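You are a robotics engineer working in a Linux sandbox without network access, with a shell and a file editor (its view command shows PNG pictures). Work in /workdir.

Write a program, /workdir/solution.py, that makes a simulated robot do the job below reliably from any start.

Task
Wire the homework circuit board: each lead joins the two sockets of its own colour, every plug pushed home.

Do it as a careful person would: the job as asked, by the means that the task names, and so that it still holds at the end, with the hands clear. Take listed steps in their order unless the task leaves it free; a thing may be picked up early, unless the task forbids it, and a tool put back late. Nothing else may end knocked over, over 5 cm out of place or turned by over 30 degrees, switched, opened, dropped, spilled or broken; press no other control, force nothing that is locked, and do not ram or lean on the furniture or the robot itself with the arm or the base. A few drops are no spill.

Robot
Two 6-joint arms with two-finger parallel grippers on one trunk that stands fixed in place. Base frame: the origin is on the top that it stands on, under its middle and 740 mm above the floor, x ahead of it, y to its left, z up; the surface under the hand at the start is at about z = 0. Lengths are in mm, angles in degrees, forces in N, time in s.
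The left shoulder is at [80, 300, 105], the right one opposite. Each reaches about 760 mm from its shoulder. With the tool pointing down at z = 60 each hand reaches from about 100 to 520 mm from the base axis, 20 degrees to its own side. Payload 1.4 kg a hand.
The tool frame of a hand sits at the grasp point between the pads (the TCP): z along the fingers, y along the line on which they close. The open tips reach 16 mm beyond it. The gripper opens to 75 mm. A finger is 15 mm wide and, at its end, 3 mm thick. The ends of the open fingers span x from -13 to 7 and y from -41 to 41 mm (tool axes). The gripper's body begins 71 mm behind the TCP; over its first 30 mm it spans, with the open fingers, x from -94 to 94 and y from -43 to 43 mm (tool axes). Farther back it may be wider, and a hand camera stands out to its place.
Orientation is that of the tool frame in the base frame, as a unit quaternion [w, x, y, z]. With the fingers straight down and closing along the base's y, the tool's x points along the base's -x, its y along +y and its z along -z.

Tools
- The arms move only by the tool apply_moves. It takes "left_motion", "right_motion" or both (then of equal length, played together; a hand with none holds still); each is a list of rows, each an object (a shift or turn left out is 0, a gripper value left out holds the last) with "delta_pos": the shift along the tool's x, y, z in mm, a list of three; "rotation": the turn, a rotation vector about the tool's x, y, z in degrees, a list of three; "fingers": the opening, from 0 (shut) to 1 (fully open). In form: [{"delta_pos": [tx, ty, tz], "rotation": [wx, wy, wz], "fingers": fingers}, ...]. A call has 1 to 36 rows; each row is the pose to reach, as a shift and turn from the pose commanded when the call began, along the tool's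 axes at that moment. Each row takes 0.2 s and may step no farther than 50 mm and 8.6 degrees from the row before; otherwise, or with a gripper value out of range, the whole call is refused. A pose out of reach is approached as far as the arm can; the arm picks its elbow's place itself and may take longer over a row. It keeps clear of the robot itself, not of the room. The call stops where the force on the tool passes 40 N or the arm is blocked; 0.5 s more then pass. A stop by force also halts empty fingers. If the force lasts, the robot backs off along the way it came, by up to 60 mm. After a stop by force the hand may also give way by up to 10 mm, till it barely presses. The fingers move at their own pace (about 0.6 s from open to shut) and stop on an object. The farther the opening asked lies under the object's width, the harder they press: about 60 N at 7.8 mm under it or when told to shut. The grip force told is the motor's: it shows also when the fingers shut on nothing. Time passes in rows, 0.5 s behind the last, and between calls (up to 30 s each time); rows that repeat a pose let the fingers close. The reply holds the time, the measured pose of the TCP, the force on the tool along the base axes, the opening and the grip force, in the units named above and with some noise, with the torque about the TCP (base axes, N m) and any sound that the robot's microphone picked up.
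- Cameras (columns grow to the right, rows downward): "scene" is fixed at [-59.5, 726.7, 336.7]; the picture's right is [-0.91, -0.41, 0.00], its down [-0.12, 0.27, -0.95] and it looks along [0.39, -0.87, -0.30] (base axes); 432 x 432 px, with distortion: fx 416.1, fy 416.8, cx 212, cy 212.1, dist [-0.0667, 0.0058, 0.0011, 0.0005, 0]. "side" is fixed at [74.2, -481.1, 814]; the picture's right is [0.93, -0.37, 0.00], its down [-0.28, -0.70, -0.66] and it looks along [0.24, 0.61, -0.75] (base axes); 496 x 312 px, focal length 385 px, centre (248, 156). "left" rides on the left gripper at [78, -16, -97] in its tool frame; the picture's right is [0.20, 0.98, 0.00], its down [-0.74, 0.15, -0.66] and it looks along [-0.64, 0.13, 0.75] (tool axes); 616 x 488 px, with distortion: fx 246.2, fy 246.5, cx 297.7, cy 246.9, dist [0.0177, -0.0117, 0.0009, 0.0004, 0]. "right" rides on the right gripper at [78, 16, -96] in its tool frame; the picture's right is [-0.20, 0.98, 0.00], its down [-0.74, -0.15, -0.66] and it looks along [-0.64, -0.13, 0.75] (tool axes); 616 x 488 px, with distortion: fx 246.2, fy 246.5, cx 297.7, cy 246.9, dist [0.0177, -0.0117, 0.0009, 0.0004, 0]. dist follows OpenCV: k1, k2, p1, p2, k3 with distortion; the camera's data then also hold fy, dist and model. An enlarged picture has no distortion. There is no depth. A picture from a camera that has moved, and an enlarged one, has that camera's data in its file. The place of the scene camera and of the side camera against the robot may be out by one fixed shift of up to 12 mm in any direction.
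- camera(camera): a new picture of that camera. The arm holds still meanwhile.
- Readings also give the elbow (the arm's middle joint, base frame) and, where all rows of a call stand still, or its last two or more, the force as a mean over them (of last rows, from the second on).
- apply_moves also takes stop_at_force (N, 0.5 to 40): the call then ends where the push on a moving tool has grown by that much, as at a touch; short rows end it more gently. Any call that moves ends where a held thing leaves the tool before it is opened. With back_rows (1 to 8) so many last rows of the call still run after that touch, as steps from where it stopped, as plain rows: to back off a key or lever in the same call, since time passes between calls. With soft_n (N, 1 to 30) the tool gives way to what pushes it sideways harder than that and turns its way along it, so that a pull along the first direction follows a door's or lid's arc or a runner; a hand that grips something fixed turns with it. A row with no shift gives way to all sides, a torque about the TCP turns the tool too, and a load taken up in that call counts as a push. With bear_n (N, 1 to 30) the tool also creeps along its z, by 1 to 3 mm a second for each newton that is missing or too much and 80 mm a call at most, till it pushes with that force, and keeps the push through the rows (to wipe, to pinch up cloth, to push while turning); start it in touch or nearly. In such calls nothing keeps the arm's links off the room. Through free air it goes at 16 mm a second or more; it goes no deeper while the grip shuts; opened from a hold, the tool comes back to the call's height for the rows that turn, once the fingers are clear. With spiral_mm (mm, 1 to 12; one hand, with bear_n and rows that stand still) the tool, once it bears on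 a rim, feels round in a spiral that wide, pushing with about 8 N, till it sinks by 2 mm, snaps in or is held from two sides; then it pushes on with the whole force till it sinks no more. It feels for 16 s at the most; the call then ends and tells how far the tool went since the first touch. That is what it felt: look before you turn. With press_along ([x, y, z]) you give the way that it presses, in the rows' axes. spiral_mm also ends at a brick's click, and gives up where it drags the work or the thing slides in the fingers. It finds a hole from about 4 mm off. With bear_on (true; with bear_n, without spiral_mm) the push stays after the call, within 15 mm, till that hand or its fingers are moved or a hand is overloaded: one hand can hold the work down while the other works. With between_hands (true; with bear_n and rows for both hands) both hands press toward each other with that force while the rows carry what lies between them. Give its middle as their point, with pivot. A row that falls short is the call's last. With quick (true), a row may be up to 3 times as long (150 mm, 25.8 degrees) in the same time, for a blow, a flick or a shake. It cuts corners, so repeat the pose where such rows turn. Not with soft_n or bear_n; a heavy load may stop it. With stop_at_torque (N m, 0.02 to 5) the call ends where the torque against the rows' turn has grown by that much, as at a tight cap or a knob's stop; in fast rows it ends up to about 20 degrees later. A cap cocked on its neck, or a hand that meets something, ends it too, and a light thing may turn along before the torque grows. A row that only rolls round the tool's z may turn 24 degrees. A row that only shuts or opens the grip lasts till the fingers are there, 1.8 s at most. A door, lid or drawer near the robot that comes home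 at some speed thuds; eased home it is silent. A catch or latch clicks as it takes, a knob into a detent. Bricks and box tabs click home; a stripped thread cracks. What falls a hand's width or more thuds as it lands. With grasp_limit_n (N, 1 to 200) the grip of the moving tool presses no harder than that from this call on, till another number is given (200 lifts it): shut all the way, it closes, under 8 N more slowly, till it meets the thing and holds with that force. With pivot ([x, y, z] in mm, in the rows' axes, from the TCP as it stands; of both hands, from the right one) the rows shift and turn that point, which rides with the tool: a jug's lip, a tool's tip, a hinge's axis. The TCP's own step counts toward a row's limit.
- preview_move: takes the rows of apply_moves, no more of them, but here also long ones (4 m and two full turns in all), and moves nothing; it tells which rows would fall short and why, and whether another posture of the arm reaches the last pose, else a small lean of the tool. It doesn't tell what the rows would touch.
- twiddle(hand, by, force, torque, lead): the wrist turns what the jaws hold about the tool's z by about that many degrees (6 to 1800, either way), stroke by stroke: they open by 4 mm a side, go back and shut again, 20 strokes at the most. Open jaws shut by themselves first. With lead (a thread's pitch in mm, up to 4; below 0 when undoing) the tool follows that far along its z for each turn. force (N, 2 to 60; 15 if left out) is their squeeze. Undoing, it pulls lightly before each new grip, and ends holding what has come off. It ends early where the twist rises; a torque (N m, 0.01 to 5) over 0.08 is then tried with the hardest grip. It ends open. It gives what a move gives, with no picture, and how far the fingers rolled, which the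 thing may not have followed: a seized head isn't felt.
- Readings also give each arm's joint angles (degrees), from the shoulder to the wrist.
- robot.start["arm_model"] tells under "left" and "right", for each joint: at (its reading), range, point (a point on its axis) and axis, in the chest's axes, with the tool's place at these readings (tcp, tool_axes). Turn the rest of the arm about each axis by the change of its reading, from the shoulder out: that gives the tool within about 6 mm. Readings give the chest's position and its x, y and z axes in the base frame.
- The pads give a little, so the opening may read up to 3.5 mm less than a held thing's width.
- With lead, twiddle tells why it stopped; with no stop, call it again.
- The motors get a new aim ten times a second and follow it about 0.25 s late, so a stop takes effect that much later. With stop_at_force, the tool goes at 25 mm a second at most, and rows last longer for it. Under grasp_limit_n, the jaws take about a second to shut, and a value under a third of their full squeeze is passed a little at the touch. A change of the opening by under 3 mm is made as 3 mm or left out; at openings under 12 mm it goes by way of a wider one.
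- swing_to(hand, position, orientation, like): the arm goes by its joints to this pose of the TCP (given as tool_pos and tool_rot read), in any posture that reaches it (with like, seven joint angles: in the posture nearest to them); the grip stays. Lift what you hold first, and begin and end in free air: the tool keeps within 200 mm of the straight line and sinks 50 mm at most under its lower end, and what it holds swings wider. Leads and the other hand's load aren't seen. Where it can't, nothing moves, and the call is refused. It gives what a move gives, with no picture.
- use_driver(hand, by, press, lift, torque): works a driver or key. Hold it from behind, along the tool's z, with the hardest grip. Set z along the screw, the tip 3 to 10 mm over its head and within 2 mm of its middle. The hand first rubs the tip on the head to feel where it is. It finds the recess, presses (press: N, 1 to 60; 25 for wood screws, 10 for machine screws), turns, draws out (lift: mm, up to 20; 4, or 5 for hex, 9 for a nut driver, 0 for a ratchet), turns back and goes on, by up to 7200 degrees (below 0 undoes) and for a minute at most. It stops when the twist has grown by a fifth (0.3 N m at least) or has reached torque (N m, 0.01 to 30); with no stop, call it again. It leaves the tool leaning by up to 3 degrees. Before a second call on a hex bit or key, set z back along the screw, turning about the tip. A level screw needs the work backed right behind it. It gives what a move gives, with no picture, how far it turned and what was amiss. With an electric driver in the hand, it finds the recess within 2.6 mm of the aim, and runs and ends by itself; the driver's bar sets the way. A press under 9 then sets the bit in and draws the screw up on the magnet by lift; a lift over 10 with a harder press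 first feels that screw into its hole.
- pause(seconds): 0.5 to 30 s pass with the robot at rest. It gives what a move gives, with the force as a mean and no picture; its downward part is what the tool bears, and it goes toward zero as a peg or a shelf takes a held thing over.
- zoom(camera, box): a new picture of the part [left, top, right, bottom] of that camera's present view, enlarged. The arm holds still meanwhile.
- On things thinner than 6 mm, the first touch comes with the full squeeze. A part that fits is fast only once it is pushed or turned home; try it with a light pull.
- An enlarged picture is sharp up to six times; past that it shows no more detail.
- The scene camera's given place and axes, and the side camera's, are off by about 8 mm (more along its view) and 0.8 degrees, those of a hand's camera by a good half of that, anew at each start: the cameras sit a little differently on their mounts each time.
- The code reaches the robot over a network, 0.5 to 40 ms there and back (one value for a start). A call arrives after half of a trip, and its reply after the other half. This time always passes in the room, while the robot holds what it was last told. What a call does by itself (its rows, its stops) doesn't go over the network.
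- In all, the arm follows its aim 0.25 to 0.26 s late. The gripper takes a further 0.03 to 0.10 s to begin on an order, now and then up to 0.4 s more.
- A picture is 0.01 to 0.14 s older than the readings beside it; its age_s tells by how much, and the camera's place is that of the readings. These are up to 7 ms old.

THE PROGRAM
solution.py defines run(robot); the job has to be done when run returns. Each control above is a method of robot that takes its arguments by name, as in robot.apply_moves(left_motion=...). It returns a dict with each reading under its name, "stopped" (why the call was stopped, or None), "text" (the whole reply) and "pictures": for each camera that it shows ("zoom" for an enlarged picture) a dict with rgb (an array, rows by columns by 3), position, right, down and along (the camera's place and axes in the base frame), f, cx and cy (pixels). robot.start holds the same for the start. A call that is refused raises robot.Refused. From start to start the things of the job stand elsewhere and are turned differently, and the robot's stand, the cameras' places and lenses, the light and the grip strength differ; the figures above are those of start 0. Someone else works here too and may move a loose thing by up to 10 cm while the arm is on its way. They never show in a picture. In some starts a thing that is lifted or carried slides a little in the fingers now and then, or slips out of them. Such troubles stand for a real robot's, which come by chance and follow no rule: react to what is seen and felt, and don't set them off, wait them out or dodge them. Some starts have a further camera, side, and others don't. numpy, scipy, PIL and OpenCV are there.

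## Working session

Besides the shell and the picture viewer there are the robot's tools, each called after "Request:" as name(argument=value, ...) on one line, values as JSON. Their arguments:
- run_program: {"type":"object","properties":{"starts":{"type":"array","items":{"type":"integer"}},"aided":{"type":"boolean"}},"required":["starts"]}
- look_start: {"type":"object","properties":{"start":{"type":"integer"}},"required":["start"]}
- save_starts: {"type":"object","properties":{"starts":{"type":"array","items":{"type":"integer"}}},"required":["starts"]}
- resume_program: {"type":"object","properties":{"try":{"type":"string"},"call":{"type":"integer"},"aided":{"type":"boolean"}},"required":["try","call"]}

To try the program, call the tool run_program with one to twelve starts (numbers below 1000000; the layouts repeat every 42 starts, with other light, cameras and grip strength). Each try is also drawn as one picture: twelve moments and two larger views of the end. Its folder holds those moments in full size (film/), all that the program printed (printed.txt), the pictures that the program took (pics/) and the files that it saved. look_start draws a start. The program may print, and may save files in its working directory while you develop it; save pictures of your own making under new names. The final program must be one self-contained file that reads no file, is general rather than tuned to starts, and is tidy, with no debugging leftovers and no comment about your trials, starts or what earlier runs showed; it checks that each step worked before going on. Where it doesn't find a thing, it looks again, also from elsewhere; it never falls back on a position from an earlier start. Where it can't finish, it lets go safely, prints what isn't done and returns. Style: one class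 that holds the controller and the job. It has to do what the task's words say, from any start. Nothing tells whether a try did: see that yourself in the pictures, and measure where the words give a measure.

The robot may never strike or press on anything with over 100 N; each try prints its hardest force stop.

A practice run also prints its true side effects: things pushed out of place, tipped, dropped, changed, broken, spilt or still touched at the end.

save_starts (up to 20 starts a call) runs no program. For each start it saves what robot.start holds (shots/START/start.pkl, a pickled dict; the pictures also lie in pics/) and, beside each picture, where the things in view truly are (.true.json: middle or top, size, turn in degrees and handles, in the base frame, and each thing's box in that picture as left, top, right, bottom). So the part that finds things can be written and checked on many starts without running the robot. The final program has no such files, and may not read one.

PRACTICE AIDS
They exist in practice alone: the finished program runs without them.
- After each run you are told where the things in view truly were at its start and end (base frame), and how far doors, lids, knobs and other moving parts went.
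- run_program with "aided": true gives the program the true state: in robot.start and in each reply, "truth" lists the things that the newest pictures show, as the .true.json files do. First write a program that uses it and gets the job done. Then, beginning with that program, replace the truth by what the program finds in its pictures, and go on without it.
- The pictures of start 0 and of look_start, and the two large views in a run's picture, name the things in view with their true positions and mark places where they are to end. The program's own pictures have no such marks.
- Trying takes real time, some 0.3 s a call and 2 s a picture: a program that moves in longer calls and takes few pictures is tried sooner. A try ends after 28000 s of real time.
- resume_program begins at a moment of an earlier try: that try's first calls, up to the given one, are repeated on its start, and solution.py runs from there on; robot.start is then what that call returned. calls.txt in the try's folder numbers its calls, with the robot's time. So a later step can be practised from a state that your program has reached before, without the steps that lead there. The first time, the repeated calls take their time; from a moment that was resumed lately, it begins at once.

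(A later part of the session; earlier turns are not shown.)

```bash
cd /workdir && cat src/80_handle.py src/90_job.py
```

```text
    # ------------------------------------------------------------------ handling plugs

    def touch_down(self, hand, pos, rot):
        """Lowers a hand till it rests lightly on what lies at about the height of this pose."""
        self.move(hand, pos - self.UP, rot, stride=8.0)
        for depth in (6.0, 11.0, 16.0):
            height = self.pose(hand)[0][2]
            self.follow(hand, [self.solve(hand, pos - depth * self.UP, rot)[0]], start=self.aims[hand])
            if height - self.pose(hand)[0][2] < 2.5:
                break
        rest = np.r_[pos[:2], self.pose(hand)[0][2]]
        self.follow(hand, [self.solve(hand, rest, rot)[0]], start=self.aims[hand])

    def pick(self, grip):
        """Takes a lying plug between the fingertips and lifts it."""
        hand, plug = grip.hand, grip.plug

        def pose(centre, height):
            heading = self.bearing(plug.axis) + grip.flip + grip.skew
            pos, rot = self.grip_pose(centre, heading, grip.tilt, grip.ahead, grip.roll, grip.opening)
            return pos + height * self.UP, rot

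        self.park(self.other(hand))
        # Upright fingers hide the plug unless they are wide open; leaning ones stay narrow, to gather no leads.
        roomy = [opening for opening in (60.0, 46.0, 34.0) if grip.tilt < 20
                 and min(self.clearance(*pose(plug.centre, height), opening) for height in (45.0, 20.0)) > 10]
        self.travel(hand, *pose(plug.centre, 45.0), lowest=90.0, opening=max(roomy + [grip.opening]))
        view = self.close_look(hand, plug.centre, 45.0)
        seen = self.inspect(view, plug) or self.retrace(view, plug, 18)
        if abs(seen.axis @ plug.axis) < 0.9:
            raise self.Trouble(f"the {plug.colour} plug does not lie as it was seen")
        seen.axis *= np.sign(seen.axis @ plug.axis)
        plug = seen
        self.move(hand, *pose(plug.centre, 18.0), opening=grip.opening)
        view = self.close_look(hand, plug.centre, 32.0)
        plug = self.retrace(view, plug, 7)
        self.hints = [hint for hint in self.hints if np.linalg.norm(hint.centre - plug.centre) > 20]
        # The touch tells how high the table is, and so how far along the line of sight the plug lies.
        centre, sight, table = plug.centre, plug.centre - view.origin, plug.centre[2] - self.RADIUS
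        for again in range(3):
            if again:
                self.move(hand, *pose(centre, table + 7.0), stride=8.0)
            self.touch_down(hand, *pose(centre, table))
            pos, rot = self.pose(hand)
            table = pos[2] - self.fingertip_depth(rot, grip.opening)
            centre = plug.centre + 0.7 * (table + self.RADIUS - plug.centre[2]) * sight / sight[2]
            if np.linalg.norm(pose(centre, table)[0] - pos) < 3.0:
                break
        axis = self.unit(plug.axis * (1, 1, 0) @ rot * (1, 0, 1))
        self.held = self.grasp(hand, plug.colour, (centre - pos) @ rot * (1, 0, 1), axis)
        if not self.pinch(hand):
            self.let_go()
            self.expect(plug.colour, centre)
            raise self.Trouble(f"the fingers did not close on the {plug.colour} plug alone")
        self.shift(hand, 45 * self.UP - 10 * self.urgent(plug) * self.panel()[1][:, 0])
        self.check_held()

    def holds_barrel(self, hand):
        return 8.7 < self.width(hand) < 13.0

    def pinch(self, hand):
        """Feels whether a barrel is between the jaws before it shuts them hard, which would crush a cord."""
        self.leeway[hand] = self.LEEWAY
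        self.set_jaws(hand, 8.0)
        if self.holds_barrel(hand):
            # The full squeeze takes a run-up. The last opening spares the cord if the barrel slips out.
            for opening in (16.0, 0.0, self.CORD_WIDTH):
                self.set_jaws(hand, opening)
        return self.holds_barrel(hand)

    def check_held(self):
        if not self.holds_barrel(self.held.hand):
            raise self.Trouble(f"the {self.held.colour} plug has slipped")

    def expect(self, colour, point):
        """Notes that a plug should lie on the table under a point."""
        self.hints.append(SimpleNamespace(colour=colour, centre=np.r_[point[:2], self.RADIUS], score=2.0))

    def let_go(self):
        """Opens the fingers a little and takes them off the plug."""
        hand, self.held = self.held.hand, None
        self.set_jaws(hand, 24.0)
        pos, rot = self.pose(hand)
        self.move(hand, pos + 30 * self.UP - 15 * rot[:, 2], rot)

    def lay_down(self, pos, rot):
        """Lays the held plug on the table, with the tool at this pose."""
        grip = self.held
        self.travel(grip.hand, pos + 35 * self.UP, rot, lowest=90.0, stride=25.0)
        self.touch_down(grip.hand, pos, rot)
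        self.let_go()
        self.expect(grip.colour, pos + rot @ grip.centre)

    def hold_board(self, push):
        """Presses the board down on the table with the other hand's shut fingers. Gives whether they rest on it."""
        hand, rot, corner, spot = push.holder, push.rot, self.FINGER_OUTLINE[2], self.BARE_SPOTS[push.spot]
        origin, axes = self.panel()
        planned = origin + axes @ spot - rot @ corner
        self.travel(hand, planned + 50 * self.UP, rot, lowest=150.0, opening=0.0)
        self.holder = hand
        self.locate_socket(push.hand, push.index)
        origin, axes = self.panel()
        pos = origin + axes @ spot - rot @ corner
        if np.linalg.norm(pos - planned) > 10:
            return False
        self.move(hand, pos + 22 * self.UP, rot)
        self.touch_down(hand, pos, rot)
        rest = self.joints(hand)
        for share in (0.4, 0.7, 1.0):
            self.exert(hand, -share * push.force * rot[2], corner, rest)
            now, rot_now = self.pose(hand)
            tip = (now + rot_now @ corner - origin) @ axes
            near = min(self.box_distance(tip * (1, 1, 0) + 45 * self.UP, *box) for box in self.FITTINGS)
            if not (tip[0] > 4 and abs(tip[1]) < 167 and abs(tip[2] - spot[2]) < 10 + 10 * share and near > 2):
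                self.failed_holds[hand][push.spot] += 1
                return False
        return True

    def free_board(self):
        if self.holder:
            hand, self.holder = self.holder, None
            self.relax(hand)
            self.shift(hand, 30 * self.UP)
            self.park(hand)

    def locate_socket(self, hand, index):
        """Looks at the panel, which may have been moved, and gives the place and the inward axis of a socket."""
        view = self.snap(hand)
        self.loosen_panel(3.0, 1.0)
        fit = self.see_panel(view)
        if fit is None:
            raise self.Trouble("the panel is not to be seen")
        return self.seen_socket(view, fit, index), view.axes @ fit.axes[:, 0]

    def offset(self, grip, socket):
        """Where the tip of the held plug is, from a socket, in the panel's axes."""
        pos, rot = self.pose(grip.hand)
        return (pos + rot @ self.tip(grip) - socket) @ self.panel()[1]

    def pin_aims(self, push, places, force, leans=(0.0, 0.0, 0.0)):
        """Joint aims that press the tip of the held plug along its axis with a force, at these places and leans."""
        grip = self.held
        places, leans = np.broadcast_arrays(places, leans)
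        rot = self.socket_pose(grip, places, 0.0, push.roll)[1]
        rot = self.turn(leans) @ self.align(rot @ grip.axis, push.inward) @ rot
        joints = self.solve(grip.hand, places - rot @ self.tip(grip), rot)[0]
        return joints + self.strain(grip.hand, joints, force * grip.axis, self.tip(grip))

    def spiral(self, radius, count, phase=0.0):
        """Vectors in the panel's plane that circle in from a radius to nothing."""
        angles = phase + 0.62 * np.arange(count)
        circle = np.stack([0 * angles, np.cos(angles), np.sin(angles)], -1) @ self.panel()[1].T
        return np.linspace(radius, 0, count)[:, None] * circle

    def bring_to_socket(self):
        """Carries the held plug in front of a free socket of its colour, and gives the plan for pushing it in."""
        grip, hand = self.held, self.held.hand
        self.see_held(grip)
        for _ in range(3):
            holds = self.hold_options(self.other(hand))
            plans = [self.plan_push(grip, index, holds) for index in self.free_sockets(grip.colour)]
            if not any(plans):
                raise self.Trouble(f"the {grip.colour} plug cannot be pushed in as it is held")
            push = min(filter(None, plans), key=lambda plan: plan.cost + plan.overhang)
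            planned = self.socket(push.index)
            stands = [self.socket_pose(grip, planned + rise * self.UP, gap, push.roll, dip)
                      for gap, rise, dip in ((70, 8, 30), (55, 5, 30), (45, 0, 35), (45, 15, 20), (30, 15, 0))]
            stand = next((stand for stand in stands if self.solve(hand, *stand)[1] > 3), stands[-1])
            self.travel(hand, *stand, lowest=90.0, stride=25.0)
            self.check_held()
            slid = self.see_held(grip)
            if np.linalg.norm(self.locate_socket(hand, push.index)[0] - planned) < 10 and slid < 7:
                return push
        raise self.Trouble("the board or the held plug keeps moving")

    def touch_panel(self, push):
        """Sets the pin on the panel just above its socket. Gives the place aimed at and that of the hole."""
        grip, hand = self.held, self.held.hand
        socket = self.socket(push.index)
        for gap, rise, touch in ((26.0, 2.0, False), (13.0, 6.0, True), (13.0, 11.0, True)):
            self.move(hand, *self.socket_pose(grip, socket + rise * self.UP, gap, push.roll), stride=8.0)
            self.check_held()
            self.see_held(grip)
            planned = socket
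            socket, push.inward = self.locate_socket(hand, push.index)
            if np.linalg.norm(socket - planned) > 20:
                raise self.Trouble("the board has moved")
            if not touch:
                continue
            place = socket + rise * self.UP
            self.follow(hand, [self.pin_aims(push, place, force) for force in (0.0, self.FEEL_FORCE)], stride=6.0)
            socket, push.inward = self.locate_socket(hand, push.index)
            depth = self.offset(grip, socket)[0]
            if depth < 3.5 or rise > 10:
                break
            self.draw_back(push, socket)        # the pin may have slipped into the hole: touch higher up
        # The camera tells the tip's direction well but its distance badly; the touch supplies that.
        sight = self.pose(hand)[1] @ (self.tip(grip) - self.camera_in_tool(hand)[0])
        return place, socket + sight / (sight @ push.inward) * depth

    def feel_for_hole(self, push, place, hole):
        """Rubs the pin round on the panel in shrinking spirals till it sinks in. Gives whether it did."""
        grip, axes = self.held, self.panel()[1]
        for radius in (2.5, 4.0, 5.5, 7.0, 9.0):
            place = place - axes @ (self.offset(grip, hole) * (0, 1, 1))
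            places = place + self.spiral(radius, 22, radius)
            self.play(grip.hand, self.pin_aims(push, places, self.FEEL_FORCE), self.aims[grip.hand])
            if self.offset(grip, hole)[0] > 2.7:
                return True
        return False

    def plug_in(self, push):
        """Guides the pin of the held plug into its socket and pushes it home, or as far as it will go."""
        grip = self.held
        for _ in range(2):
            place, hole = self.touch_panel(push)
            if not self.feel_for_hole(push, place, hole):
                self.draw_back(push, hole)
                continue
            grip.index = push.index
            if self.push_home(push, hole):
                return
            self.draw_back(push, hole)
            self.check_held()
            if self.offset(grip, self.locate_socket(grip.hand, push.index)[0])[0] > 0:
                self.relax(grip.hand)           # it sticks in the socket
                return
            grip.index = None
        raise self.Trouble(f"the {grip.colour} plug did not go into its socket")

    def draw_back(self, push, hole):
        """Takes the pin straight back from the panel, or out of its socket."""
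        grip, normal = self.held, self.panel()[1][:, 0]
        pos, rot = self.pose(grip.hand)
        tip = pos + rot @ self.tip(grip)
        if self.offset(grip, hole)[0] > 3.0:
            self.follow(grip.hand, [self.pin_aims(push, tip, -4.0)], stride=10.0, start=self.aims[grip.hand])
        self.follow(grip.hand, [self.pin_aims(push, tip - 30 * normal, 0.0)], stride=10.0, start=self.aims[grip.hand])

    def push_home(self, push, hole):
        """Pushes the held plug in with a slight wobble, harder step by step. Gives whether it went home."""
        grip, hand, full = self.held, self.held.hand, self.TIP - self.FRONT
        home = hole + self.panel()[1] @ np.r_[full, self.offset(grip, hole)[1:]]
        most = self.strength(hand, self.joints(hand), grip.axis, self.tip(grip))
        self.snapped = False
        for force in self.PUSH_FORCES:
            aims = self.pin_aims(push, home, min(force, most), self.spiral(2.5, 16, force))
            lead_in = self.sample_path(hand, [self.aims[hand], aims[0]], 12.0)
            self.play(hand, np.vstack([lead_in, aims]), self.aims[hand])
            gave_way = self.offset(grip, hole)[0] > full + 0.35 * force + 1.5
            if self.snapped or gave_way or force > most or np.linalg.norm(self.reading[hand + "_ft_force"]) > 30:
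                break
        self.relax(hand)
        if self.snapped:
            return True
        self.see_held(grip)
        miss = self.offset(grip, self.locate_socket(hand, push.index)[0]) - (full, 0, 0)
        return self.holds_barrel(hand) and (np.abs(miss) < (7, 4, 5)).all()

    # ------------------------------------------------------------------ the job

    def wire(self, colour):
        """Puts one more plug of a colour into a socket, or lays it down so that this can be done next."""
        plugs = self.find_plugs(colour)
        self.confirm_board()
        grip = self.plan(list(filter(self.urgent, plugs)) or plugs)
        self.pick(grip)
        if grip.landing:
            self.lay_down(*grip.landing)
            return
        for _ in range(3):
            push = self.bring_to_socket()
            if self.hold_board(push):
                self.plug_in(push)
                self.leave_socket()
                return
            self.free_board()
        raise self.Trouble("the board cannot be held")

    def leave_socket(self):
        """Takes both hands off a plug that is in a socket, and looks at it."""
        index = self.held.index
        self.set_jaws(self.held.hand, 24.0)
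        self.seated.add(index)
        self.gaps.pop(index, None)
        self.free_board()
        self.let_go()
        self.check_sockets([index])

    def press_again(self, index):
        """Takes hold of a plug that stands off its socket, and pushes it home."""
        self.seated.discard(index)
        grips = [self.usual_grip(hand, self.SOCKET_COLOURS[index]) for hand in self.HANDS]
        plans = [(self.plan_push(grip, index, self.hold_options(self.other(grip.hand))), grip) for grip in grips]
        self.seated.add(index)
        if not any(push for push, _ in plans):
            raise self.Trouble(f"no hand can reach the plug in socket {index + 1}")
        push, grip = min((plan for plan in plans if plan[0]), key=lambda plan: plan[0].cost)
        hand, gap = grip.hand, self.gaps[index] + self.FRONT - self.TIP
        self.park(push.holder)
        pos, rot = self.socket_pose(grip, self.socket(index), gap, push.roll)
        self.travel(hand, pos + 30 * self.UP - 20 * self.panel()[1][:, 0], rot, lowest=100.0, opening=26.0)
        for rise in (14.0, 0.0, 0.0):
            socket, push.inward = self.locate_socket(hand, index)
            self.move(hand, *self.socket_pose(grip, socket + rise * self.UP, gap, push.roll), stride=8.0)
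        self.held, grip.index = grip, index
        self.pinch(hand)
        self.check_held()
        self.see_held(grip)
        if self.hold_board(push):
            self.push_home(push, socket)
        self.leave_socket()

    def check_sockets(self, indices):
        """Looks how far the plugs in these sockets stand off the panel, from other sides where they are hidden."""
        for aside in (0.0, 45.0, -45.0):
            point = np.mean([self.socket(i) for i in indices], axis=0) + self.panel()[1] @ (-20, aside, 0)
            view = self.overlook(point, 140.0)
            fit = view and self.fit_panel(view, *self.panel())
            if not fit:
                self.confirm_board()
            for index in indices if fit else []:
                gap = self.standoff(view, fit, index)
                if gap is not None:
                    self.seated.add(index)
                    self.gaps[index] = min(gap, self.gaps.get(index, gap))
                elif fit.rims[index] >= 22:         # nothing hides the disc: the socket is empty
                    self.seated.discard(index)
            indices = [index for index in indices if index in self.seated and self.gaps.get(index, 99) > self.HOME_GAP]
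            if not indices:
                return

    def proud_plugs(self):
        return [index for index in sorted(self.seated) if self.gaps.get(index, 0.0) > self.HOME_GAP]

    def review(self):
        """Looks at all the sockets afresh. Gives whether every plug is home."""
        self.gaps = {}
        for indices in ([0, 1, 2], [3, 4], [5, 6, 7]):
            self.check_sockets(indices)
        return len(self.seated) == len(self.SOCKETS) and not self.proud_plugs()

    def put_away(self, choosy):
        """Lays a plug that is still in a hand on the table, if choosy on a free place, or leaves it in its socket."""
        held = self.held
        if held is None:
            return
        if held.index is not None:
            self.leave_socket()
            return
        pos, rot = self.pose(held.hand)
        if self.width(held.hand) < self.CORD_WIDTH + 0.7:
            self.expect(held.colour, pos)
            self.let_go()
            return
        plug = SimpleNamespace(colour=held.colour, centre=pos + rot @ held.centre, axis=rot @ held.axis)
        flip = 0.0 if held.axis[0] < 0 else 180.0
        tilt = np.clip(np.degrees(np.arctan(-held.axis[2] / held.axis[0])), -25.0, 42.0)
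        grip = SimpleNamespace(hand=held.hand, plug=plug, flip=flip, tilt=tilt, ahead=self.lead_in_fingers(tilt),
                               cost=0.0)
        if not (choosy and self.plan_landing(grip, self.landings(plug, self.plan_pushes(held.colour)))):
            back = max(75 - self.box_distance((pos - self.panel()[0]) @ self.panel()[1], *self.BODY), 0)
            grip.landing = self.grip_pose(pos - back * self.panel()[1][:, 0], self.bearing(rot[:, 1]) - 90, tilt, 0.0)
        self.lay_down(*grip.landing)

    def shed(self, hand):
        """Draws an empty hand straight away from the sockets, so that a lead slides off its fingers."""
        self.park(self.other(hand))
        origin, axes = self.panel()
        for distance in (150.0, 280.0):
            rot = self.attitude(self.state[-1], 35.0)
            self.travel(hand, origin - distance * rot[:, 2], rot, opening=self.FULL_OPENING)

    def recover(self):
        """Leaves both hands empty and clear after a step that failed."""
        for choosy in (True, True, False, False):
            try:
                for hand in self.HANDS:
                    self.relax(hand)
                self.free_board()
                self.put_away(choosy)
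                for hand in [hand for hand, leeway in self.leeway.items() if leeway > self.LEEWAY]:
                    self.shed(hand)
                return
            except self.Trouble as trouble:
                print(trouble)
        if self.held:
            self.set_jaws(self.held.hand, 24.0)
            self.held = None

    def next_colour(self):
        """Plugs at the panel's foot come first, then a lead that is half done; leads that gave trouble wait."""
        def rank(colour):
            urgent = any(hint.colour == colour and self.urgent(hint) for hint in self.hints)
            return self.setbacks[colour] // 3, not urgent, len(self.free_sockets(colour))

        return min(filter(self.free_sockets, ("black", "red", "blue", "yellow")), key=rank, default=None)

    def prepare(self):
        """Calibrates the arms that are not calibrated yet, and takes a first look at the plugs."""
        for hand in self.HANDS if not self.board_known else []:
            if self.pose(hand)[0][2] < 170:
                self.leave_start(hand)
        for hand in self.HANDS[::-1]:
            if hand not in self.calibrated:
                self.park(self.other(hand))
                self.calibrate(hand)
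                self.calibrated.add(hand)
        if not (self.hints or self.seated):
            self.survey_foot()

    def step(self):
        """Does the next piece of the job. Gives whether all is done."""
        self.prepare()
        self.confirm_board()
        colour, proud = self.next_colour(), self.proud_plugs()
        if proud and self.repeats[proud[0]] < 3:
            self.repeats[proud[0]] += 1
            self.press_again(proud[0])
        elif colour:
            try:
                self.wire(colour)
                self.strikes[colour] = 0
            except self.Trouble:
                self.setbacks[colour] += 1
                self.strikes[colour] += 1
                raise
        else:
            return bool(proud) or self.review()
        return False

    def run(self):
        for _ in range(self.MOST_STEPS):
            try:
                if self.step():
                    break
            except self.Trouble as trouble:
                print(trouble)
                self.recover()
        for hand in self.HANDS * 2:
            try:
                self.park(hand)
            except self.Trouble as trouble:
                print(trouble)
        for index, colour in enumerate(self.SOCKET_COLOURS):
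            if index not in self.seated or index in self.proud_plugs():
                print(f"Not done: the {colour} plug is not home in socket {index + 1} from the left.")


def run(robot):
    BoardWirer(robot).run()
```

```bash
cd /workdir && cat tools/tracer.py tools/stub.py tools/summ.py; grep -h "glide" runs/03[4-7]*/trace.txt | head -60
```

```text
"""verbose subclass for practice runs (not part of the final program)"""
import sys,time,traceback,pickle; sys.path.insert(0,'/workdir/tools')
from dev import *
class Trace(Dev):
    limit=None; troubles=0; patience=99
    def __init__(s,robot):
        s.logf=open('trace.txt','w'); s.t0=time.time(); s.saved=[]; s.points={}; super().__init__(robot)
    def log(s,*a):
        print(f'[{s.ncall} {s.reading["time_s"]:.0f}s]',*a,file=s.logf); s.logf.flush()
    def st(s,h):
        r=s.reading; p,R=s.pose(h); return f'pos {p} w {r[h+"_width"]} F {r[h+"_ft_force"]} T {r[h+"_ft_torque"]}'
    def tp(s,colour,near):
        c=[(np.linalg.norm(b-near),b,s.bearing(d),t) for a,b,d,t in s.true_plugs() if a==colour]
        if not c: return ''
        c=min(c,key=lambda x:x[0]); return f'true {c[1]} {c[2]:.0f} tilt {c[3]}'
    def command(s,name,**k):
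        r=super().command(name,**k)
        extra={a:b for a,b in r.items() if not a.startswith(('left_','right_','chest','text','pictures','truth','time','stopped','left joints','right joints','stops so'))}
        if r['stopped'] or extra: s.log('    reply',r['stopped'],extra)
        return r
    def snap(s,hand,box=None):
        v=super().snap(hand,box); v.n=s.ncall
        s.saved.append(dict(n=s.ncall,hand=hand,joints=v.joints,opening=v.opening,state=s.state.copy(),seated=set(s.seated),other=s.joints(s.other(hand)),
                            held=s.held and (s.held.colour,s.held.centre.copy(),s.held.axis.copy()),truth=s.true_plugs(),board=s.true_panel()))
        return v
    def note_table(s,view):
        f=super().note_table(view); s.log('survey',view.hand,view.tool[0].round(),' '.join(f'{p.colour}({p.centre[0]:.0f},{p.centre[1]:.0f},{s.bearing(p.axis):.0f}|{p.score:.2f})' for p in f)); return f
    def inspect(s,view,hint):
        p=super().inspect(view,hint)
        s.log('  inspect',hint.colour,hint.centre[:2].round(),'->',p and f'{p.centre} {s.bearing(p.axis):.0f} score {p.score:.2f} sup {p.support:.2f}',s.tp(hint.colour,hint.centre)); return p
    def plan(s,plugs):
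        g=super().plan(plugs)
        s.log('PLAN',g.plug.colour,g.plug.centre[:2].round(),g.hand,'flip',g.flip,'skew',g.skew,'roll',g.roll,'tilt',g.tilt,'ahead %.1f'%g.ahead,'open',g.opening,'cost %.1f'%g.cost,'land',g.landing and (g.landing[0].round(),round(s.bearing(g.landing[1][:,1])-90+g.flip))); return g
    def edge_score(s,*a):
        e=super().edge_score(*a); s._e=e.max(); return e
    def retrace(s,view,plug,reach):
        f=super().retrace(view,plug,reach)
        s.log('  low look' if reach<10 else '  HOVER retrace',f.centre,'%.0f'%s.bearing(f.axis),'edge %.2f'%s._e)
        return f
    def touch_down(s,hand,pos,rot):
        super().touch_down(hand,pos,rot); s.log('  touch',hand,'off',s.pose(hand)[0]-pos,'F',s.reading[hand+'_ft_force'])
    def pick(s,g):
        super().pick(g); s.log('  picked w',s.width(g.hand),s.reading[g.hand+'_finger_force'],'held',s.held.centre)
    def pinch(s,hand):
        ok=super().pinch(hand); s.log('  shut',s.width(hand),s.reading[hand+'_finger_force']); return ok
    def lag(s,hand):
        l=super().lag(hand)
        if sys._getframe(1).f_code.co_name=='glide': s._lags.append(np.linalg.norm(l))
        return l
    def glide(s,hand,*a):
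        s._lags=[]
        try: super().glide(hand,*a)
        finally:
            if max(s._lags,default=0)>9: s.log('  glide',hand,'lags',np.round(s._lags),'to',s.pose(hand)[0].round())
    def permitted(s,hand,pos,rot):
        n=s.ncall; ok=super().permitted(hand,pos,rot)
        if s.ncall>n: s.log('  preview',hand,pos.round(),'%.0f'%s.foot_gap(pos,rot),ok)
        return ok
    def see_held(s,g):
        c,a=g.centre.copy(),g.axis.copy(); f=super().see_held(g); up=np.cross([0,1,0],a)*-1
        s.log('  held change along %.1f up %.1f side %.1f pitch %.1f tip %.1f looks %d'%((g.centre-c)@a,(g.centre-c)@up,g.centre[1]-c[1],np.degrees(g.axis@up),f,len(g.edges))); s.saved[-1]['fit']=(g.centre.copy(),g.axis.copy()); return f
    def bring_to_socket(s):
        p=super().bring_to_socket(); s.log('  push',p.index,'roll',p.roll,'holder',s.BARE_SPOTS[p.spot],'hd %.0f'%(s.bearing(p.rot[:,1])-90),'tilt %.0f'%np.degrees(np.arccos(-p.rot[2,2])),'force %.0f'%p.force,'cost %.1f'%p.cost); return p
    def hold_board(s,p):
        ok=super().hold_board(p); o,A=s.panel(); P,R=s.pose(p.holder)
        s.log('  holding',(P+R@s.FINGER_OUTLINE[2]-o)@A,'F',s.reading[p.holder+'_ft_force'],'turn',s.turn_vector(R@p.rot.T),'' if ok else 'FAILED HOLD'); return ok
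    def locate_socket(s,hand,index):
        before=s.socket(index); k=super().locate_socket(hand,index); s.log('  socket moved',k[0]-before,'vs filtered',k[0]-s.socket(index),'lean',np.degrees(k[1]@s.panel()[1])[1:]); return k
    def offset(s,grip,socket):
        o=super().offset(grip,socket)
        if getattr(s,'_n',0)!=s.ncall:
            s._n=s.ncall; P,R=s.pose(grip.hand); A=s.panel()[1]; F=np.array(s.reading[grip.hand+'_ft_force'])@A
            s.log('    tip',sys._getframe(1).f_code.co_name[:5],o,'axis',np.degrees((R@grip.axis)@A)[1:],'F',F.round(),'lag %.0f'%np.linalg.norm(s.lag(grip.hand)))
        return o
    def pin_aims(s,push,places,force,*a):
        s.force=force; return super().pin_aims(push,places,force,*a)
    def push_home(s,push,hole):
        ok=super().push_home(push,hole); s.offset(s.held,hole); s.log('   pushed',ok,'snap',s.snapped,'at %.0f N'%s.force,'grip',s.reading[push.hand+'_finger_force']); return ok
    def standoff(s,view,fit,index):
        g=super().standoff(view,fit,index); tp=s.true_panel(); t=''
        if tp is not None:
            A=s.turn([0,0,tp[1]]); so=tp[0]+A@s.SOCKETS[index]
            c=[(b+4*d-so)@A for a,b,d,_ in s.true_plugs() if a==s.SOCKET_COLOURS[index]]
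            if c: t=f'true gap {-min(c,key=np.linalg.norm)[0]-10:.1f} board {tp[0][:2]} {tp[1]}'
        s.log('CHECK',index,'gap',g if g is None else round(g,1),'fit',fit and fit.support,'rim',fit and fit.rims[index],t); return g
    def step(s):
        if s.limit is not None and len(s.seated)>=s.limit or s.troubles>=s.patience: raise KeyboardInterrupt
        s.checkpoint()
        try: return super().step()
        except s.Trouble as t: s.log('TROUBLE',t); s.troubles+=1; raise
    def checkpoint(s):
        keep=('state','cov','aims','board_known','seated','mess','held','holder','setbacks','strikes','leeway','gaps','calibrated','failed_holds','repeats','mounts','chains')
        from types import SimpleNamespace
        import copy; d=copy.deepcopy({k:getattr(s,k) for k in keep}); d['hints']=[SimpleNamespace(colour=h.colour,centre=h.centre,score=h.score) for h in s.hints]
        d['start']={k:v for k,v in s.robot.start.items()} if s.ncall==0 else None; d['mess']=np.float16(s.mess)
        s.points[s.ncall]=d; s.log('STEP seated',sorted(s.seated))
    def go(s):
        try: s.run()
        except KeyboardInterrupt: pass
        except Exception: traceback.print_exc(file=sys.stdout); traceback.print_exc(file=s.logf)
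        print('seated',sorted(s.seated),'calls',s.ncall,'real %.0f s'%(time.time()-s.t0)); s.logf.close(); pickle.dump(s.saved,open('views.pkl','wb')); pickle.dump(s.points,open('points.pkl','wb'))

def resumed(robot,run,n,cls=None):
    """a Trace at the state that a traced run had at its STEP after call n"""
    pts=pickle.load(open(f'/workdir/runs/{run}/points.pkl','rb'))
    class R:
        start=pts[0]['start']; Refused=robot.Refused
        def __getattr__(w,name): return getattr(robot,name)
    s=(cls or Trace)(R()); s.reading=robot.start; s.points[0]=pts[0]
    s.__dict__.update({k:v for k,v in pts[n].items() if k!='start'}); s.mess=np.float32(s.mess); s.ncall=n
    return s
import sys; sys.path.insert(0,'/workdir/tools')
from tracer import *
def run(robot):
    w=Trace(robot); w.patience=12; w.go()
"""short summary of traced runs"""
import sys,re,glob
for pat in sys.argv[1:]:
  for d in sorted(glob.glob(f'/workdir/runs/{pat}*')):
    try: L=open(d+'/trace.txt').read().splitlines()
    except Exception: continue
    push=[re.search(r'pushed (\w+) snap (\w+) at (\d+)',l) for l in L]; push=[m[3]+('' if m[2]=='True' else '?' if m[1]=='True' else '!') for m in push if m]
    chk=[re.search(r'CHECK (\d) gap (\S+)',l) for l in L]; chk=[f'{m[1]}:{m[2]}' for m in chk if m]
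    print(d.split('/')[-1],L[-1].split(']')[0]+']','plans',sum('PLAN' in l for l in L),'feels',sum('tip feel' in l for l in L),'N',' '.join(push),'|',' '.join(chk))
    for l in L:
        if 'TROUBLE' in l or 'FAILED' in l or 'Error' in l or ('reply' in l and "{'heard': 'snap'}" not in l): print('     ',l[:190])
[124 181s]   glide right lags [10.  2.] to [304. 151.  81.]
[175 255s]   glide left lags [24.] to [325. 171.  42.]
[181 261s]   glide left lags [22. 23. 20. 32.] to [405. 159. 125.]
[185 265s]   glide left lags [15. 67.] to [399. 144. 123.]
[189 268s]   glide left lags [14. 55.] to [394. 142. 119.]
[195 274s]   glide left lags [27. 52. 34. 28. 37.] to [265. 401. 155.]
[197 278s]   glide left lags [12.] to [318. 145. 171.]
```

```bash
cd /workdir && cat src/60_find.py src/70_plan.py
```

```text
    # ------------------------------------------------------------------ finding plugs

    def overlook(self, point, height=150.0, whim=0.0):
        """Takes a camera to where it looks steeply down on a point, and gives its view. Whim varies the stand."""
        heading, tilt, lower, ahead = self.combinations(range(-150, 151, 15), (3, 12), (0, 25, 50), (55, 85, 120))
        rot = self.attitude(heading, tilt)
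        pos = point * (1, 1, 0) - ahead[:, None] * self.towards(heading) - rot @ (78, 0, -97) * (1, 1, 0)
        pos[:, 2] = height - lower
        costs = (np.abs(heading - self.state[-1]) / 60 + tilt / 15 + lower / 40 + np.abs(ahead - 85) / 60
                 + whim * self.dice.random(len(tilt)))
        costs = np.where(self.clearance(pos, rot, self.FULL_OPENING) > 18, costs, np.inf)
        costs = [np.where(self.solve(hand, pos, rot)[1] > 4, costs + 0.8 * self.parked(hand), np.inf)
                 for hand in self.HANDS]
        side, best = np.unravel_index(np.argmin(costs), np.shape(costs))
        if not np.isfinite(costs[side][best]):
            return None
        hand = self.HANDS[side]
        self.park(self.other(hand))
        route = self.route_to(hand, self.solve(hand, pos[best], rot[best])[0], 100.0, self.FULL_OPENING)
        if route is None:
            return None
        self.glide(hand, route, 35.0, self.FULL_OPENING)
        view = self.snap(hand)
        self.loosen_panel(2.0, 0.7)
        self.see_panel(view)
        return view

    def note_table(self, view):
        """Renews the map of the table and the hints at plugs wherever a view shows the table well."""
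        self.paint(view, view.origin[2])

        def shown(points):
            return self.level(view, "black", points)[1] & (self.unit(view.origin - points)[..., 2] > 0.55)

        levels = [self.level(view, colour, self.table_grid + 2 * self.UP)[0] for colour in view.maps]
        self.mess = np.where(shown(self.table_grid), np.max(levels, axis=0), self.mess)
        found = self.spot_plugs(view)
        self.hints = found + [hint for hint in self.hints if not shown(hint.centre[None])[0] and not any(
            plug.colour == hint.colour and np.linalg.norm(plug.centre - hint.centre) < 20 for plug in found)]
        return found

    def inspect(self, view, hint):
        """The plug that a close look shows near a hint, or None."""
        plugs = [plug for plug in self.spot_plugs(view, [hint.colour])
                 if plug.score > 0.65 and np.linalg.norm(plug.centre - hint.centre) < 28]
        return min(plugs, key=lambda plug: np.linalg.norm(plug.centre - hint.centre), default=None)

    def urgent(self, plug):
        """Whether a loose plug should go first, as it lies where one in a socket could come to hang over it."""
        origin, axes = self.panel()
        return self.setbacks[plug.colour] < 2 and bool((np.abs((plug.centre - origin) @ axes)[:2] < (70, 190)).all())

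    def survey_foot(self):
        """Looks for plugs all along the foot of the panel."""
        for along in (-120, 0, 120):
            origin, axes = self.panel()
            view = self.overlook(origin + axes @ (-45, along, 0))
            if view:
                self.note_table(view)

    def search_points(self):
        """Places to look down on, one after another, so that the whole table is seen."""
        origin, axes = self.panel()
        before = [origin + axes @ (-120, along, 0) for along in (90, -110)]
        beside = [origin + axes @ (30, along, 0) for along in (260, -260)]
        spread = [(200, 180, 0), (230, -90, 0), (300, 350, 0), (330, -240, 0), (110, 110, 0), (110, -110, 0)]
        return before + [np.array(point, float) for point in spread] + beside

    def find_plugs(self, colour):
        """Looks round till it has seen loose plugs of a colour from close by."""
        points, visited = self.search_points(), []
        while True:
            hinted = [hint for hint in self.hints if hint.colour == colour
                      and sum(np.linalg.norm(hint.centre - seen) < 45 for seen in visited) < 2]
            hint = max(hinted, key=lambda hint: hint.score + 3 * self.urgent(hint), default=None)
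            if not (hint or points):
                for index in self.free_sockets(colour):
                    self.check_sockets([index])
                raise self.Trouble(f"no loose {colour} plug is to be seen")
            visited.append(hint.centre if hint else points.pop(0) * (1, 1, 0))
            view = self.overlook(visited[-1], whim=min(len(visited) - 1 + self.setbacks[colour], 3) / 2)
            if view is None:
                continue
            near = [seen for seen in self.note_table(view)
                    if seen.colour == colour and self.unit(view.origin - seen.centre)[2] > 0.7]
            if hint and all(np.linalg.norm(seen.centre - hint.centre) > 28 for seen in near):
                near.append(hint)
            plugs = [self.inspect(self.close_look(view.hand, seen.centre, 55.0), seen)
                     for seen in sorted(near, key=lambda seen: -seen.score)[:4]]
            self.hints = [old for old in self.hints if not any(old is seen for seen in near)]
            plugs = sorted(filter(None, plugs), key=lambda plug: -plug.score)[:len(self.free_sockets(colour))]
            self.hints += plugs
            if plugs:
                return plugs

    # ------------------------------------------------------------------ planning

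    def free_sockets(self, colour):
        return [i for i, name in enumerate(self.SOCKET_COLOURS) if name == colour and i not in self.seated]

    def lead_in_fingers(self, tilt):
        """How far the middle of a gripped barrel should lie ahead of the TCP."""
        return 2.5 + 0.25 * np.clip(tilt, -15.0, self.PUSH_TILT)

    @staticmethod
    def grasp(hand, colour, centre, axis):
        """A plug in a hand's tool frame, its axis as taken, the edges seen of it since and the socket it is in."""
        return SimpleNamespace(hand=hand, colour=colour, centre=centre, axis=axis, taken_axis=axis, edges=[],
                               index=None)

    def usual_grip(self, hand, colour):
        """A plug as it is taken for pushing."""
        rot = self.attitude(0, self.PUSH_TILT)
        centre = (self.lead_in_fingers(self.PUSH_TILT), 0, self.RADIUS - self.fingertip_depth(rot)) @ rot
        return self.grasp(hand, colour, centre, rot[0])

    def socket_pose(self, grip, socket, gap, roll, dip=0.0):
        """The tool's pose with the pin of a held plug a gap in front of a socket, dipping by an angle."""
        axes = self.panel()[1]
        rot = self.attitude(self.state[-1], np.degrees(np.arctan2(grip.axis[2], -grip.axis[0])), roll)
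        rot = self.turn(dip * axes[:, 1]) @ self.align(rot @ grip.axis, axes[:, 0]) @ rot
        return socket - gap * axes[:, 0] - rot @ self.tip(grip), rot

    def hold_options(self, hand):
        """All the ways in which a hand can press on a bare place of the board's top."""
        origin, axes = self.panel()
        spot, heading, tilt = self.combinations(range(len(self.BARE_SPOTS)), range(-120, 121, 15), range(4, 61, 8))
        spot, rot, corner = spot.astype(int), self.attitude(heading, tilt), self.FINGER_OUTLINE[2]
        pos = origin + self.BARE_SPOTS[spot] @ axes.T - rot @ corner
        gap = self.clearance(pos, rot, 0.0, body=False)
        good = (gap > 6) & (self.clearance(pos + 8 * self.UP, rot, 0.0) > 4)
        spot, tilt, pos, rot, gap = spot[good], tilt[good], pos[good], rot[good], gap[good]
        joints, room = self.solve(hand, pos, rot)
        force = np.minimum(self.strength(hand, joints, -rot[:, 2], corner), self.HOLD_FORCE)
        loaded = joints + self.strain(hand, joints, -force[:, None] * rot[:, 2], corner)
        room = np.minimum.reduce([room, self.room(hand, loaded), self.solve(hand, pos + 50 * self.UP, rot)[1] + 2])
        cost = ((self.HOLD_FORCE - force) / 5 + tilt / 90 + np.maximum(12 - room, 0) / 10 + np.maximum(12 - gap, 0) / 5
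                - self.BARE_SPOTS[spot, 0] / 30 + np.maximum(40 - joints[:, 4], 0) / 20
                + 2 * self.failed_holds[hand][spot])
        good = room > 3
        return SimpleNamespace(hand=hand, spot=spot[good], rot=rot[good], joints=joints[good], loaded=loaded[good],
                               force=force[good], cost=cost[good])

    def plan_push(self, grip, index, holds):
        """The best way for one hand to push a plug into a socket while the other holds the board, or None."""
        hand, best = grip.hand, None
        under = self.socket(index) - 25 * self.panel()[1][:, 0]
        overhang = sum(max(70 - np.linalg.norm((hint.centre - under)[:2]), 0) for hint in self.hints) / 10
        for roll in (0.0, -15.0, 15.0, -30.0, 30.0):
            poses = [self.socket_pose(grip, self.socket(index), gap, roll) for gap in (self.FRONT - self.TIP, 25.0)]
            joints, room = self.solve(hand, *map(np.array, zip(*poses)))
            loaded = joints[0] + self.strain(hand, joints[0], 22.0 * grip.axis, self.tip(grip))
            room = min(room.min(), self.room(hand, loaded))
            if room < 3 or self.clearance(*poses[0], 12.0) < -4 or not len(holds.cost):
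                continue
            gaps = np.min([self.arm_gap(holds.hand, mine, theirs) for mine, theirs in
                           ((holds.joints, joints[0]), (holds.joints, joints[1]), (holds.loaded, loaded))], axis=0)
            costs = (holds.cost + np.abs(self.BARE_SPOTS[holds.spot, 1] - self.SOCKETS[index, 1]) / 60 + abs(roll) / 40
                     + np.maximum(45 - gaps, 0) / 10 + max(12 - room, 0) / 6 + np.where(gaps > 18, 0, np.inf))
            choice = costs.argmin()
            if costs[choice] < (best.cost if best else np.inf):
                best = SimpleNamespace(hand=hand, index=index, roll=roll, cost=costs[choice], holder=holds.hand,
                                       spot=holds.spot[choice], rot=holds.rot[choice], force=holds.force[choice],
                                       overhang=overhang)
        return best

    def plan_pushes(self, colour):
        """For each hand that can do it, its best push into a free socket of a colour."""
        pushes = {}
        for hand in self.HANDS:
            holds = self.hold_options(self.other(hand))
            plans = [self.plan_push(self.usual_grip(hand, colour), index, holds) for index in self.free_sockets(colour)]
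            if any(plans):
                pushes[hand] = min(filter(None, plans), key=lambda plan: plan.cost)
        return pushes

    def fingertip_depth(self, rot, opening=0.0):
        """How far the lowest fingertip lies under the TCP."""
        return opening / 2 * np.abs(rot[..., 2, 1]) - (rot[..., 2, :] @ self.FINGER_OUTLINE[:3].T).min(-1)

    def grip_pose(self, centre, heading, tilt, ahead, roll=0.0, opening=0.0):
        """The tool's pose round a lying barrel, with a fingertip on the table."""
        rot = self.attitude(heading, tilt, roll)
        height = self.fingertip_depth(rot, opening)
        aside = (self.RADIUS - height) * np.tan(np.radians(roll))
        pos = (centre - np.asarray(ahead)[..., None] * self.towards(heading)
               + aside[..., None] * self.towards(heading + 90))
        pos[..., 2] = height
        return pos, rot

    def grip_cost(self, hand, pos, rot, opening, least_gap):
        """How cramped the joints and the hand are at these grip poses and above them; infinite where too much so."""
        room = np.minimum(self.solve(hand, pos, rot)[1], self.solve(hand, pos + 45 * self.UP, rot)[1])
        gap = np.minimum(self.clearance(pos, rot, opening), self.clearance(pos + 45 * self.UP, rot, opening))
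        above = (self.hull_points(pos, rot, opening)[..., 2] - self.hull[:, 3])[..., self.hull[:, 2] < -40].min(-1)
        costs = (np.maximum(10 - room, 0) / 6 + np.maximum(10 - gap, 0) / 4
                 + np.maximum(45 - self.foot_gap(pos, rot), 0) / 20)
        return np.where((room > 3) & (gap > least_gap) & (above > 8), costs, np.inf)

    def crowding(self, plug, pos, rot, opening):
        """How much of the table that the fingertips land on and sweep is taken up by other things."""
        along, across = self.combinations(np.linspace(-2, 6, 5), (-1, -0.85, -0.7, -0.55, 0.55, 0.7, 0.85, 1))
        corner = (pos + rot @ self.FINGER_OUTLINE[2]) * (1, 1, 0) + 2 * self.UP
        side = rot[:, None, :, 1]
        points = (corner[:, None] + along[:, None] * np.cross(side, self.UP)
                  + np.multiply.outer(opening / 2 + 4, across)[..., None] * side)
        sight = self.unit(plug.view.origin - points)
        own = self.segment_distance(points + sight * (4 / sight[..., 2:]), plug, -22, 14) < 7.5
        levels = np.max([self.level(plug.view, colour, points)[0] for colour in plug.view.maps], axis=0)
        return np.where(own, 0, levels).mean(-1)

    def plan_grips(self, plug, hand, odd):
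        """The ways in which a hand can take a lying plug, the best first. Odd ones are askew, or lean far."""
        if odd:
            choices = (-25, -12, 2, 12, 22, 35, 44), 0, (19,), (-40, -20, 0, 20, 40), (-20, 0, 20)
        else:
            choices = (2, 12, 22, 30, 35, 40), (-3, 0, 2), (19, 25), 0, 0
        flip, tilt, offset, width, skew, roll = self.combinations((0, 180), *choices)
        heading, ahead = self.bearing(plug.axis) + flip + skew, self.lead_in_fingers(tilt) + offset
        opening = width + 0.4 * np.abs(skew)
        pos, rot = self.grip_pose(plug.centre, heading, tilt, ahead, roll, opening)
        direct = (flip == 0) & (tilt + 1.5 * offset >= 30) & (not odd)
        costs = (self.grip_cost(hand, pos, rot, opening, 2.0) + 8 * self.crowding(plug, pos, rot, opening)
                 + np.abs(offset) / 10 + (width < 25) * 0.3 + np.abs(skew) / 40 + np.abs(roll) / 20
                 + np.where(direct, np.abs(tilt - self.PUSH_TILT) / 15, np.abs(tilt) / 40)
                 + self.dice.random(len(tilt)) * min(self.setbacks[plug.colour], 4) / 2)
        return [SimpleNamespace(hand=hand, plug=plug, flip=flip[i], skew=skew[i], tilt=tilt[i], roll=roll[i],
                                ahead=ahead[i], opening=opening[i], pose=(pos[i], rot[i]), direct=direct[i],
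                                cost=costs[i], landing=None) for i in np.argsort(costs) if np.isfinite(costs[i])]

    def landings(self, plug, pushes):
        """Free places and headings for a plug, from which a hand can take it for pushing, with their costs."""
        x, y, heading = self.combinations(range(150, 520, 35), range(-270, 430, 35), range(-120, 121, 20))
        centre = np.stack([x, y, 0 * x + self.RADIUS], -1)
        taken = cv2.dilate(np.uint8(self.mess > 0.4), np.ones((3, 3)))
        free = np.minimum(cv2.distanceTransform(1 - taken, cv2.DIST_L2, 5), 100) * self.CELL
        space = free[tuple(np.int32((centre - self.table_grid[0, 0])[:, :2].T / self.CELL))]
        origin, axes = self.panel()
        good = (self.obstacle_distance(centre) > 65) & ((centre - origin) @ axes[:, 0] < -40)
        for index in self.seated:
            if self.SOCKET_COLOURS[index] == plug.colour:
                good &= np.linalg.norm(centre - self.socket(index), axis=1) < 0.75 * self.CORD_LENGTH
        centre, heading, space = centre[good], heading[good], space[good]
        costs = np.full(len(heading), np.inf)
        for hand, push in pushes.items():
            poses = [self.grip_pose(centre, heading + spring, self.PUSH_TILT, 10.0) for spring in (-25, 25)]
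            room = np.min([np.minimum(self.solve(hand, *pose)[1], self.foot_gap(*pose) / 3) for pose in poses], axis=0)
            costs = np.minimum(costs, np.where(room > 0, np.maximum(14 - room, 0) / 6 + push.cost / 3, np.inf))
        good = np.isfinite(costs)
        costs += np.maximum(40 - space, 0) / 7 + np.linalg.norm(centre - plug.centre, axis=1) / 120
        return centre[good], heading[good], costs[good]

    def plan_landing(self, grip, landings):
        """Completes a grip with the best place where the hand can lay the plug down. Gives whether there is one."""
        centre, heading, costs = landings
        if not len(costs):
            return False
        turn = self.wrap(heading - self.bearing(grip.plug.axis))
        heading = heading + np.clip(0.2 * turn, -20, 20)        # the cord springs part of the way back
        pos, rot = self.grip_pose(centre, heading + grip.flip, grip.tilt, grip.ahead)
        costs = (costs + np.abs(turn) / 90 + self.grip_cost(grip.hand, pos, rot, 25.0, 15.0)
                 + self.dice.random(len(costs)) * min(self.setbacks[grip.plug.colour], 4) / 2)
        for best in np.argsort(costs)[:8]:
            if np.isfinite(costs[best]) and self.permitted(grip.hand, pos[best], rot[best]):
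                grip.landing, grip.cost = (pos[best], rot[best]), grip.cost + costs[best]
                return True
        return False

    def first_permitted(self, grips):
        """The first grip, of a few with different attitudes, that the robot lets its hand come down to."""
        tried = set()
        for grip in grips:
            attitude = grip.hand, id(grip.plug), grip.flip, grip.skew, grip.tilt, grip.roll
            if attitude not in tried and len(tried) < 12:
                tried.add(attitude)
                if self.permitted(grip.hand, *grip.pose):
                    return grip
        return None

    def plan(self, plugs):
        """The best grip on one of these plugs: to push it in, or to lay it down afresh where that keeps failing."""
        colour = plugs[0].colour
        pushes, landings, possible = self.plan_pushes(colour), {}, []
        if not pushes:
            raise self.Trouble(f"no hand can reach a free {colour} socket")
        for odd in (False, True):
            lists = [self.plan_grips(plug, hand, odd) for plug in plugs for hand in self.HANDS]
            direct = [grip for grips in lists for grip in grips if grip.direct and grip.hand in pushes]
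            best = self.first_permitted(sorted(direct, key=lambda grip: grip.cost + pushes[grip.hand].cost / 3))
            if best and self.strikes[colour] % 4 < 2:
                return best
            for grips, flip in ((grips, flip) for grips in lists for flip in (0, 180)):
                grip = self.first_permitted(grip for grip in grips if grip.flip == flip and not (best and grip.direct))
                if grip and id(grip.plug) not in landings:
                    landings[id(grip.plug)] = self.landings(grip.plug, pushes)
                if grip and self.plan_landing(grip, landings[id(grip.plug)]):
                    possible.append(grip)
            if best or possible and (odd or self.setbacks[colour] < 2):
                return min(possible, key=lambda grip: grip.cost, default=best)
        raise self.Trouble(f"no hand can take a {colour} plug where it lies")
```

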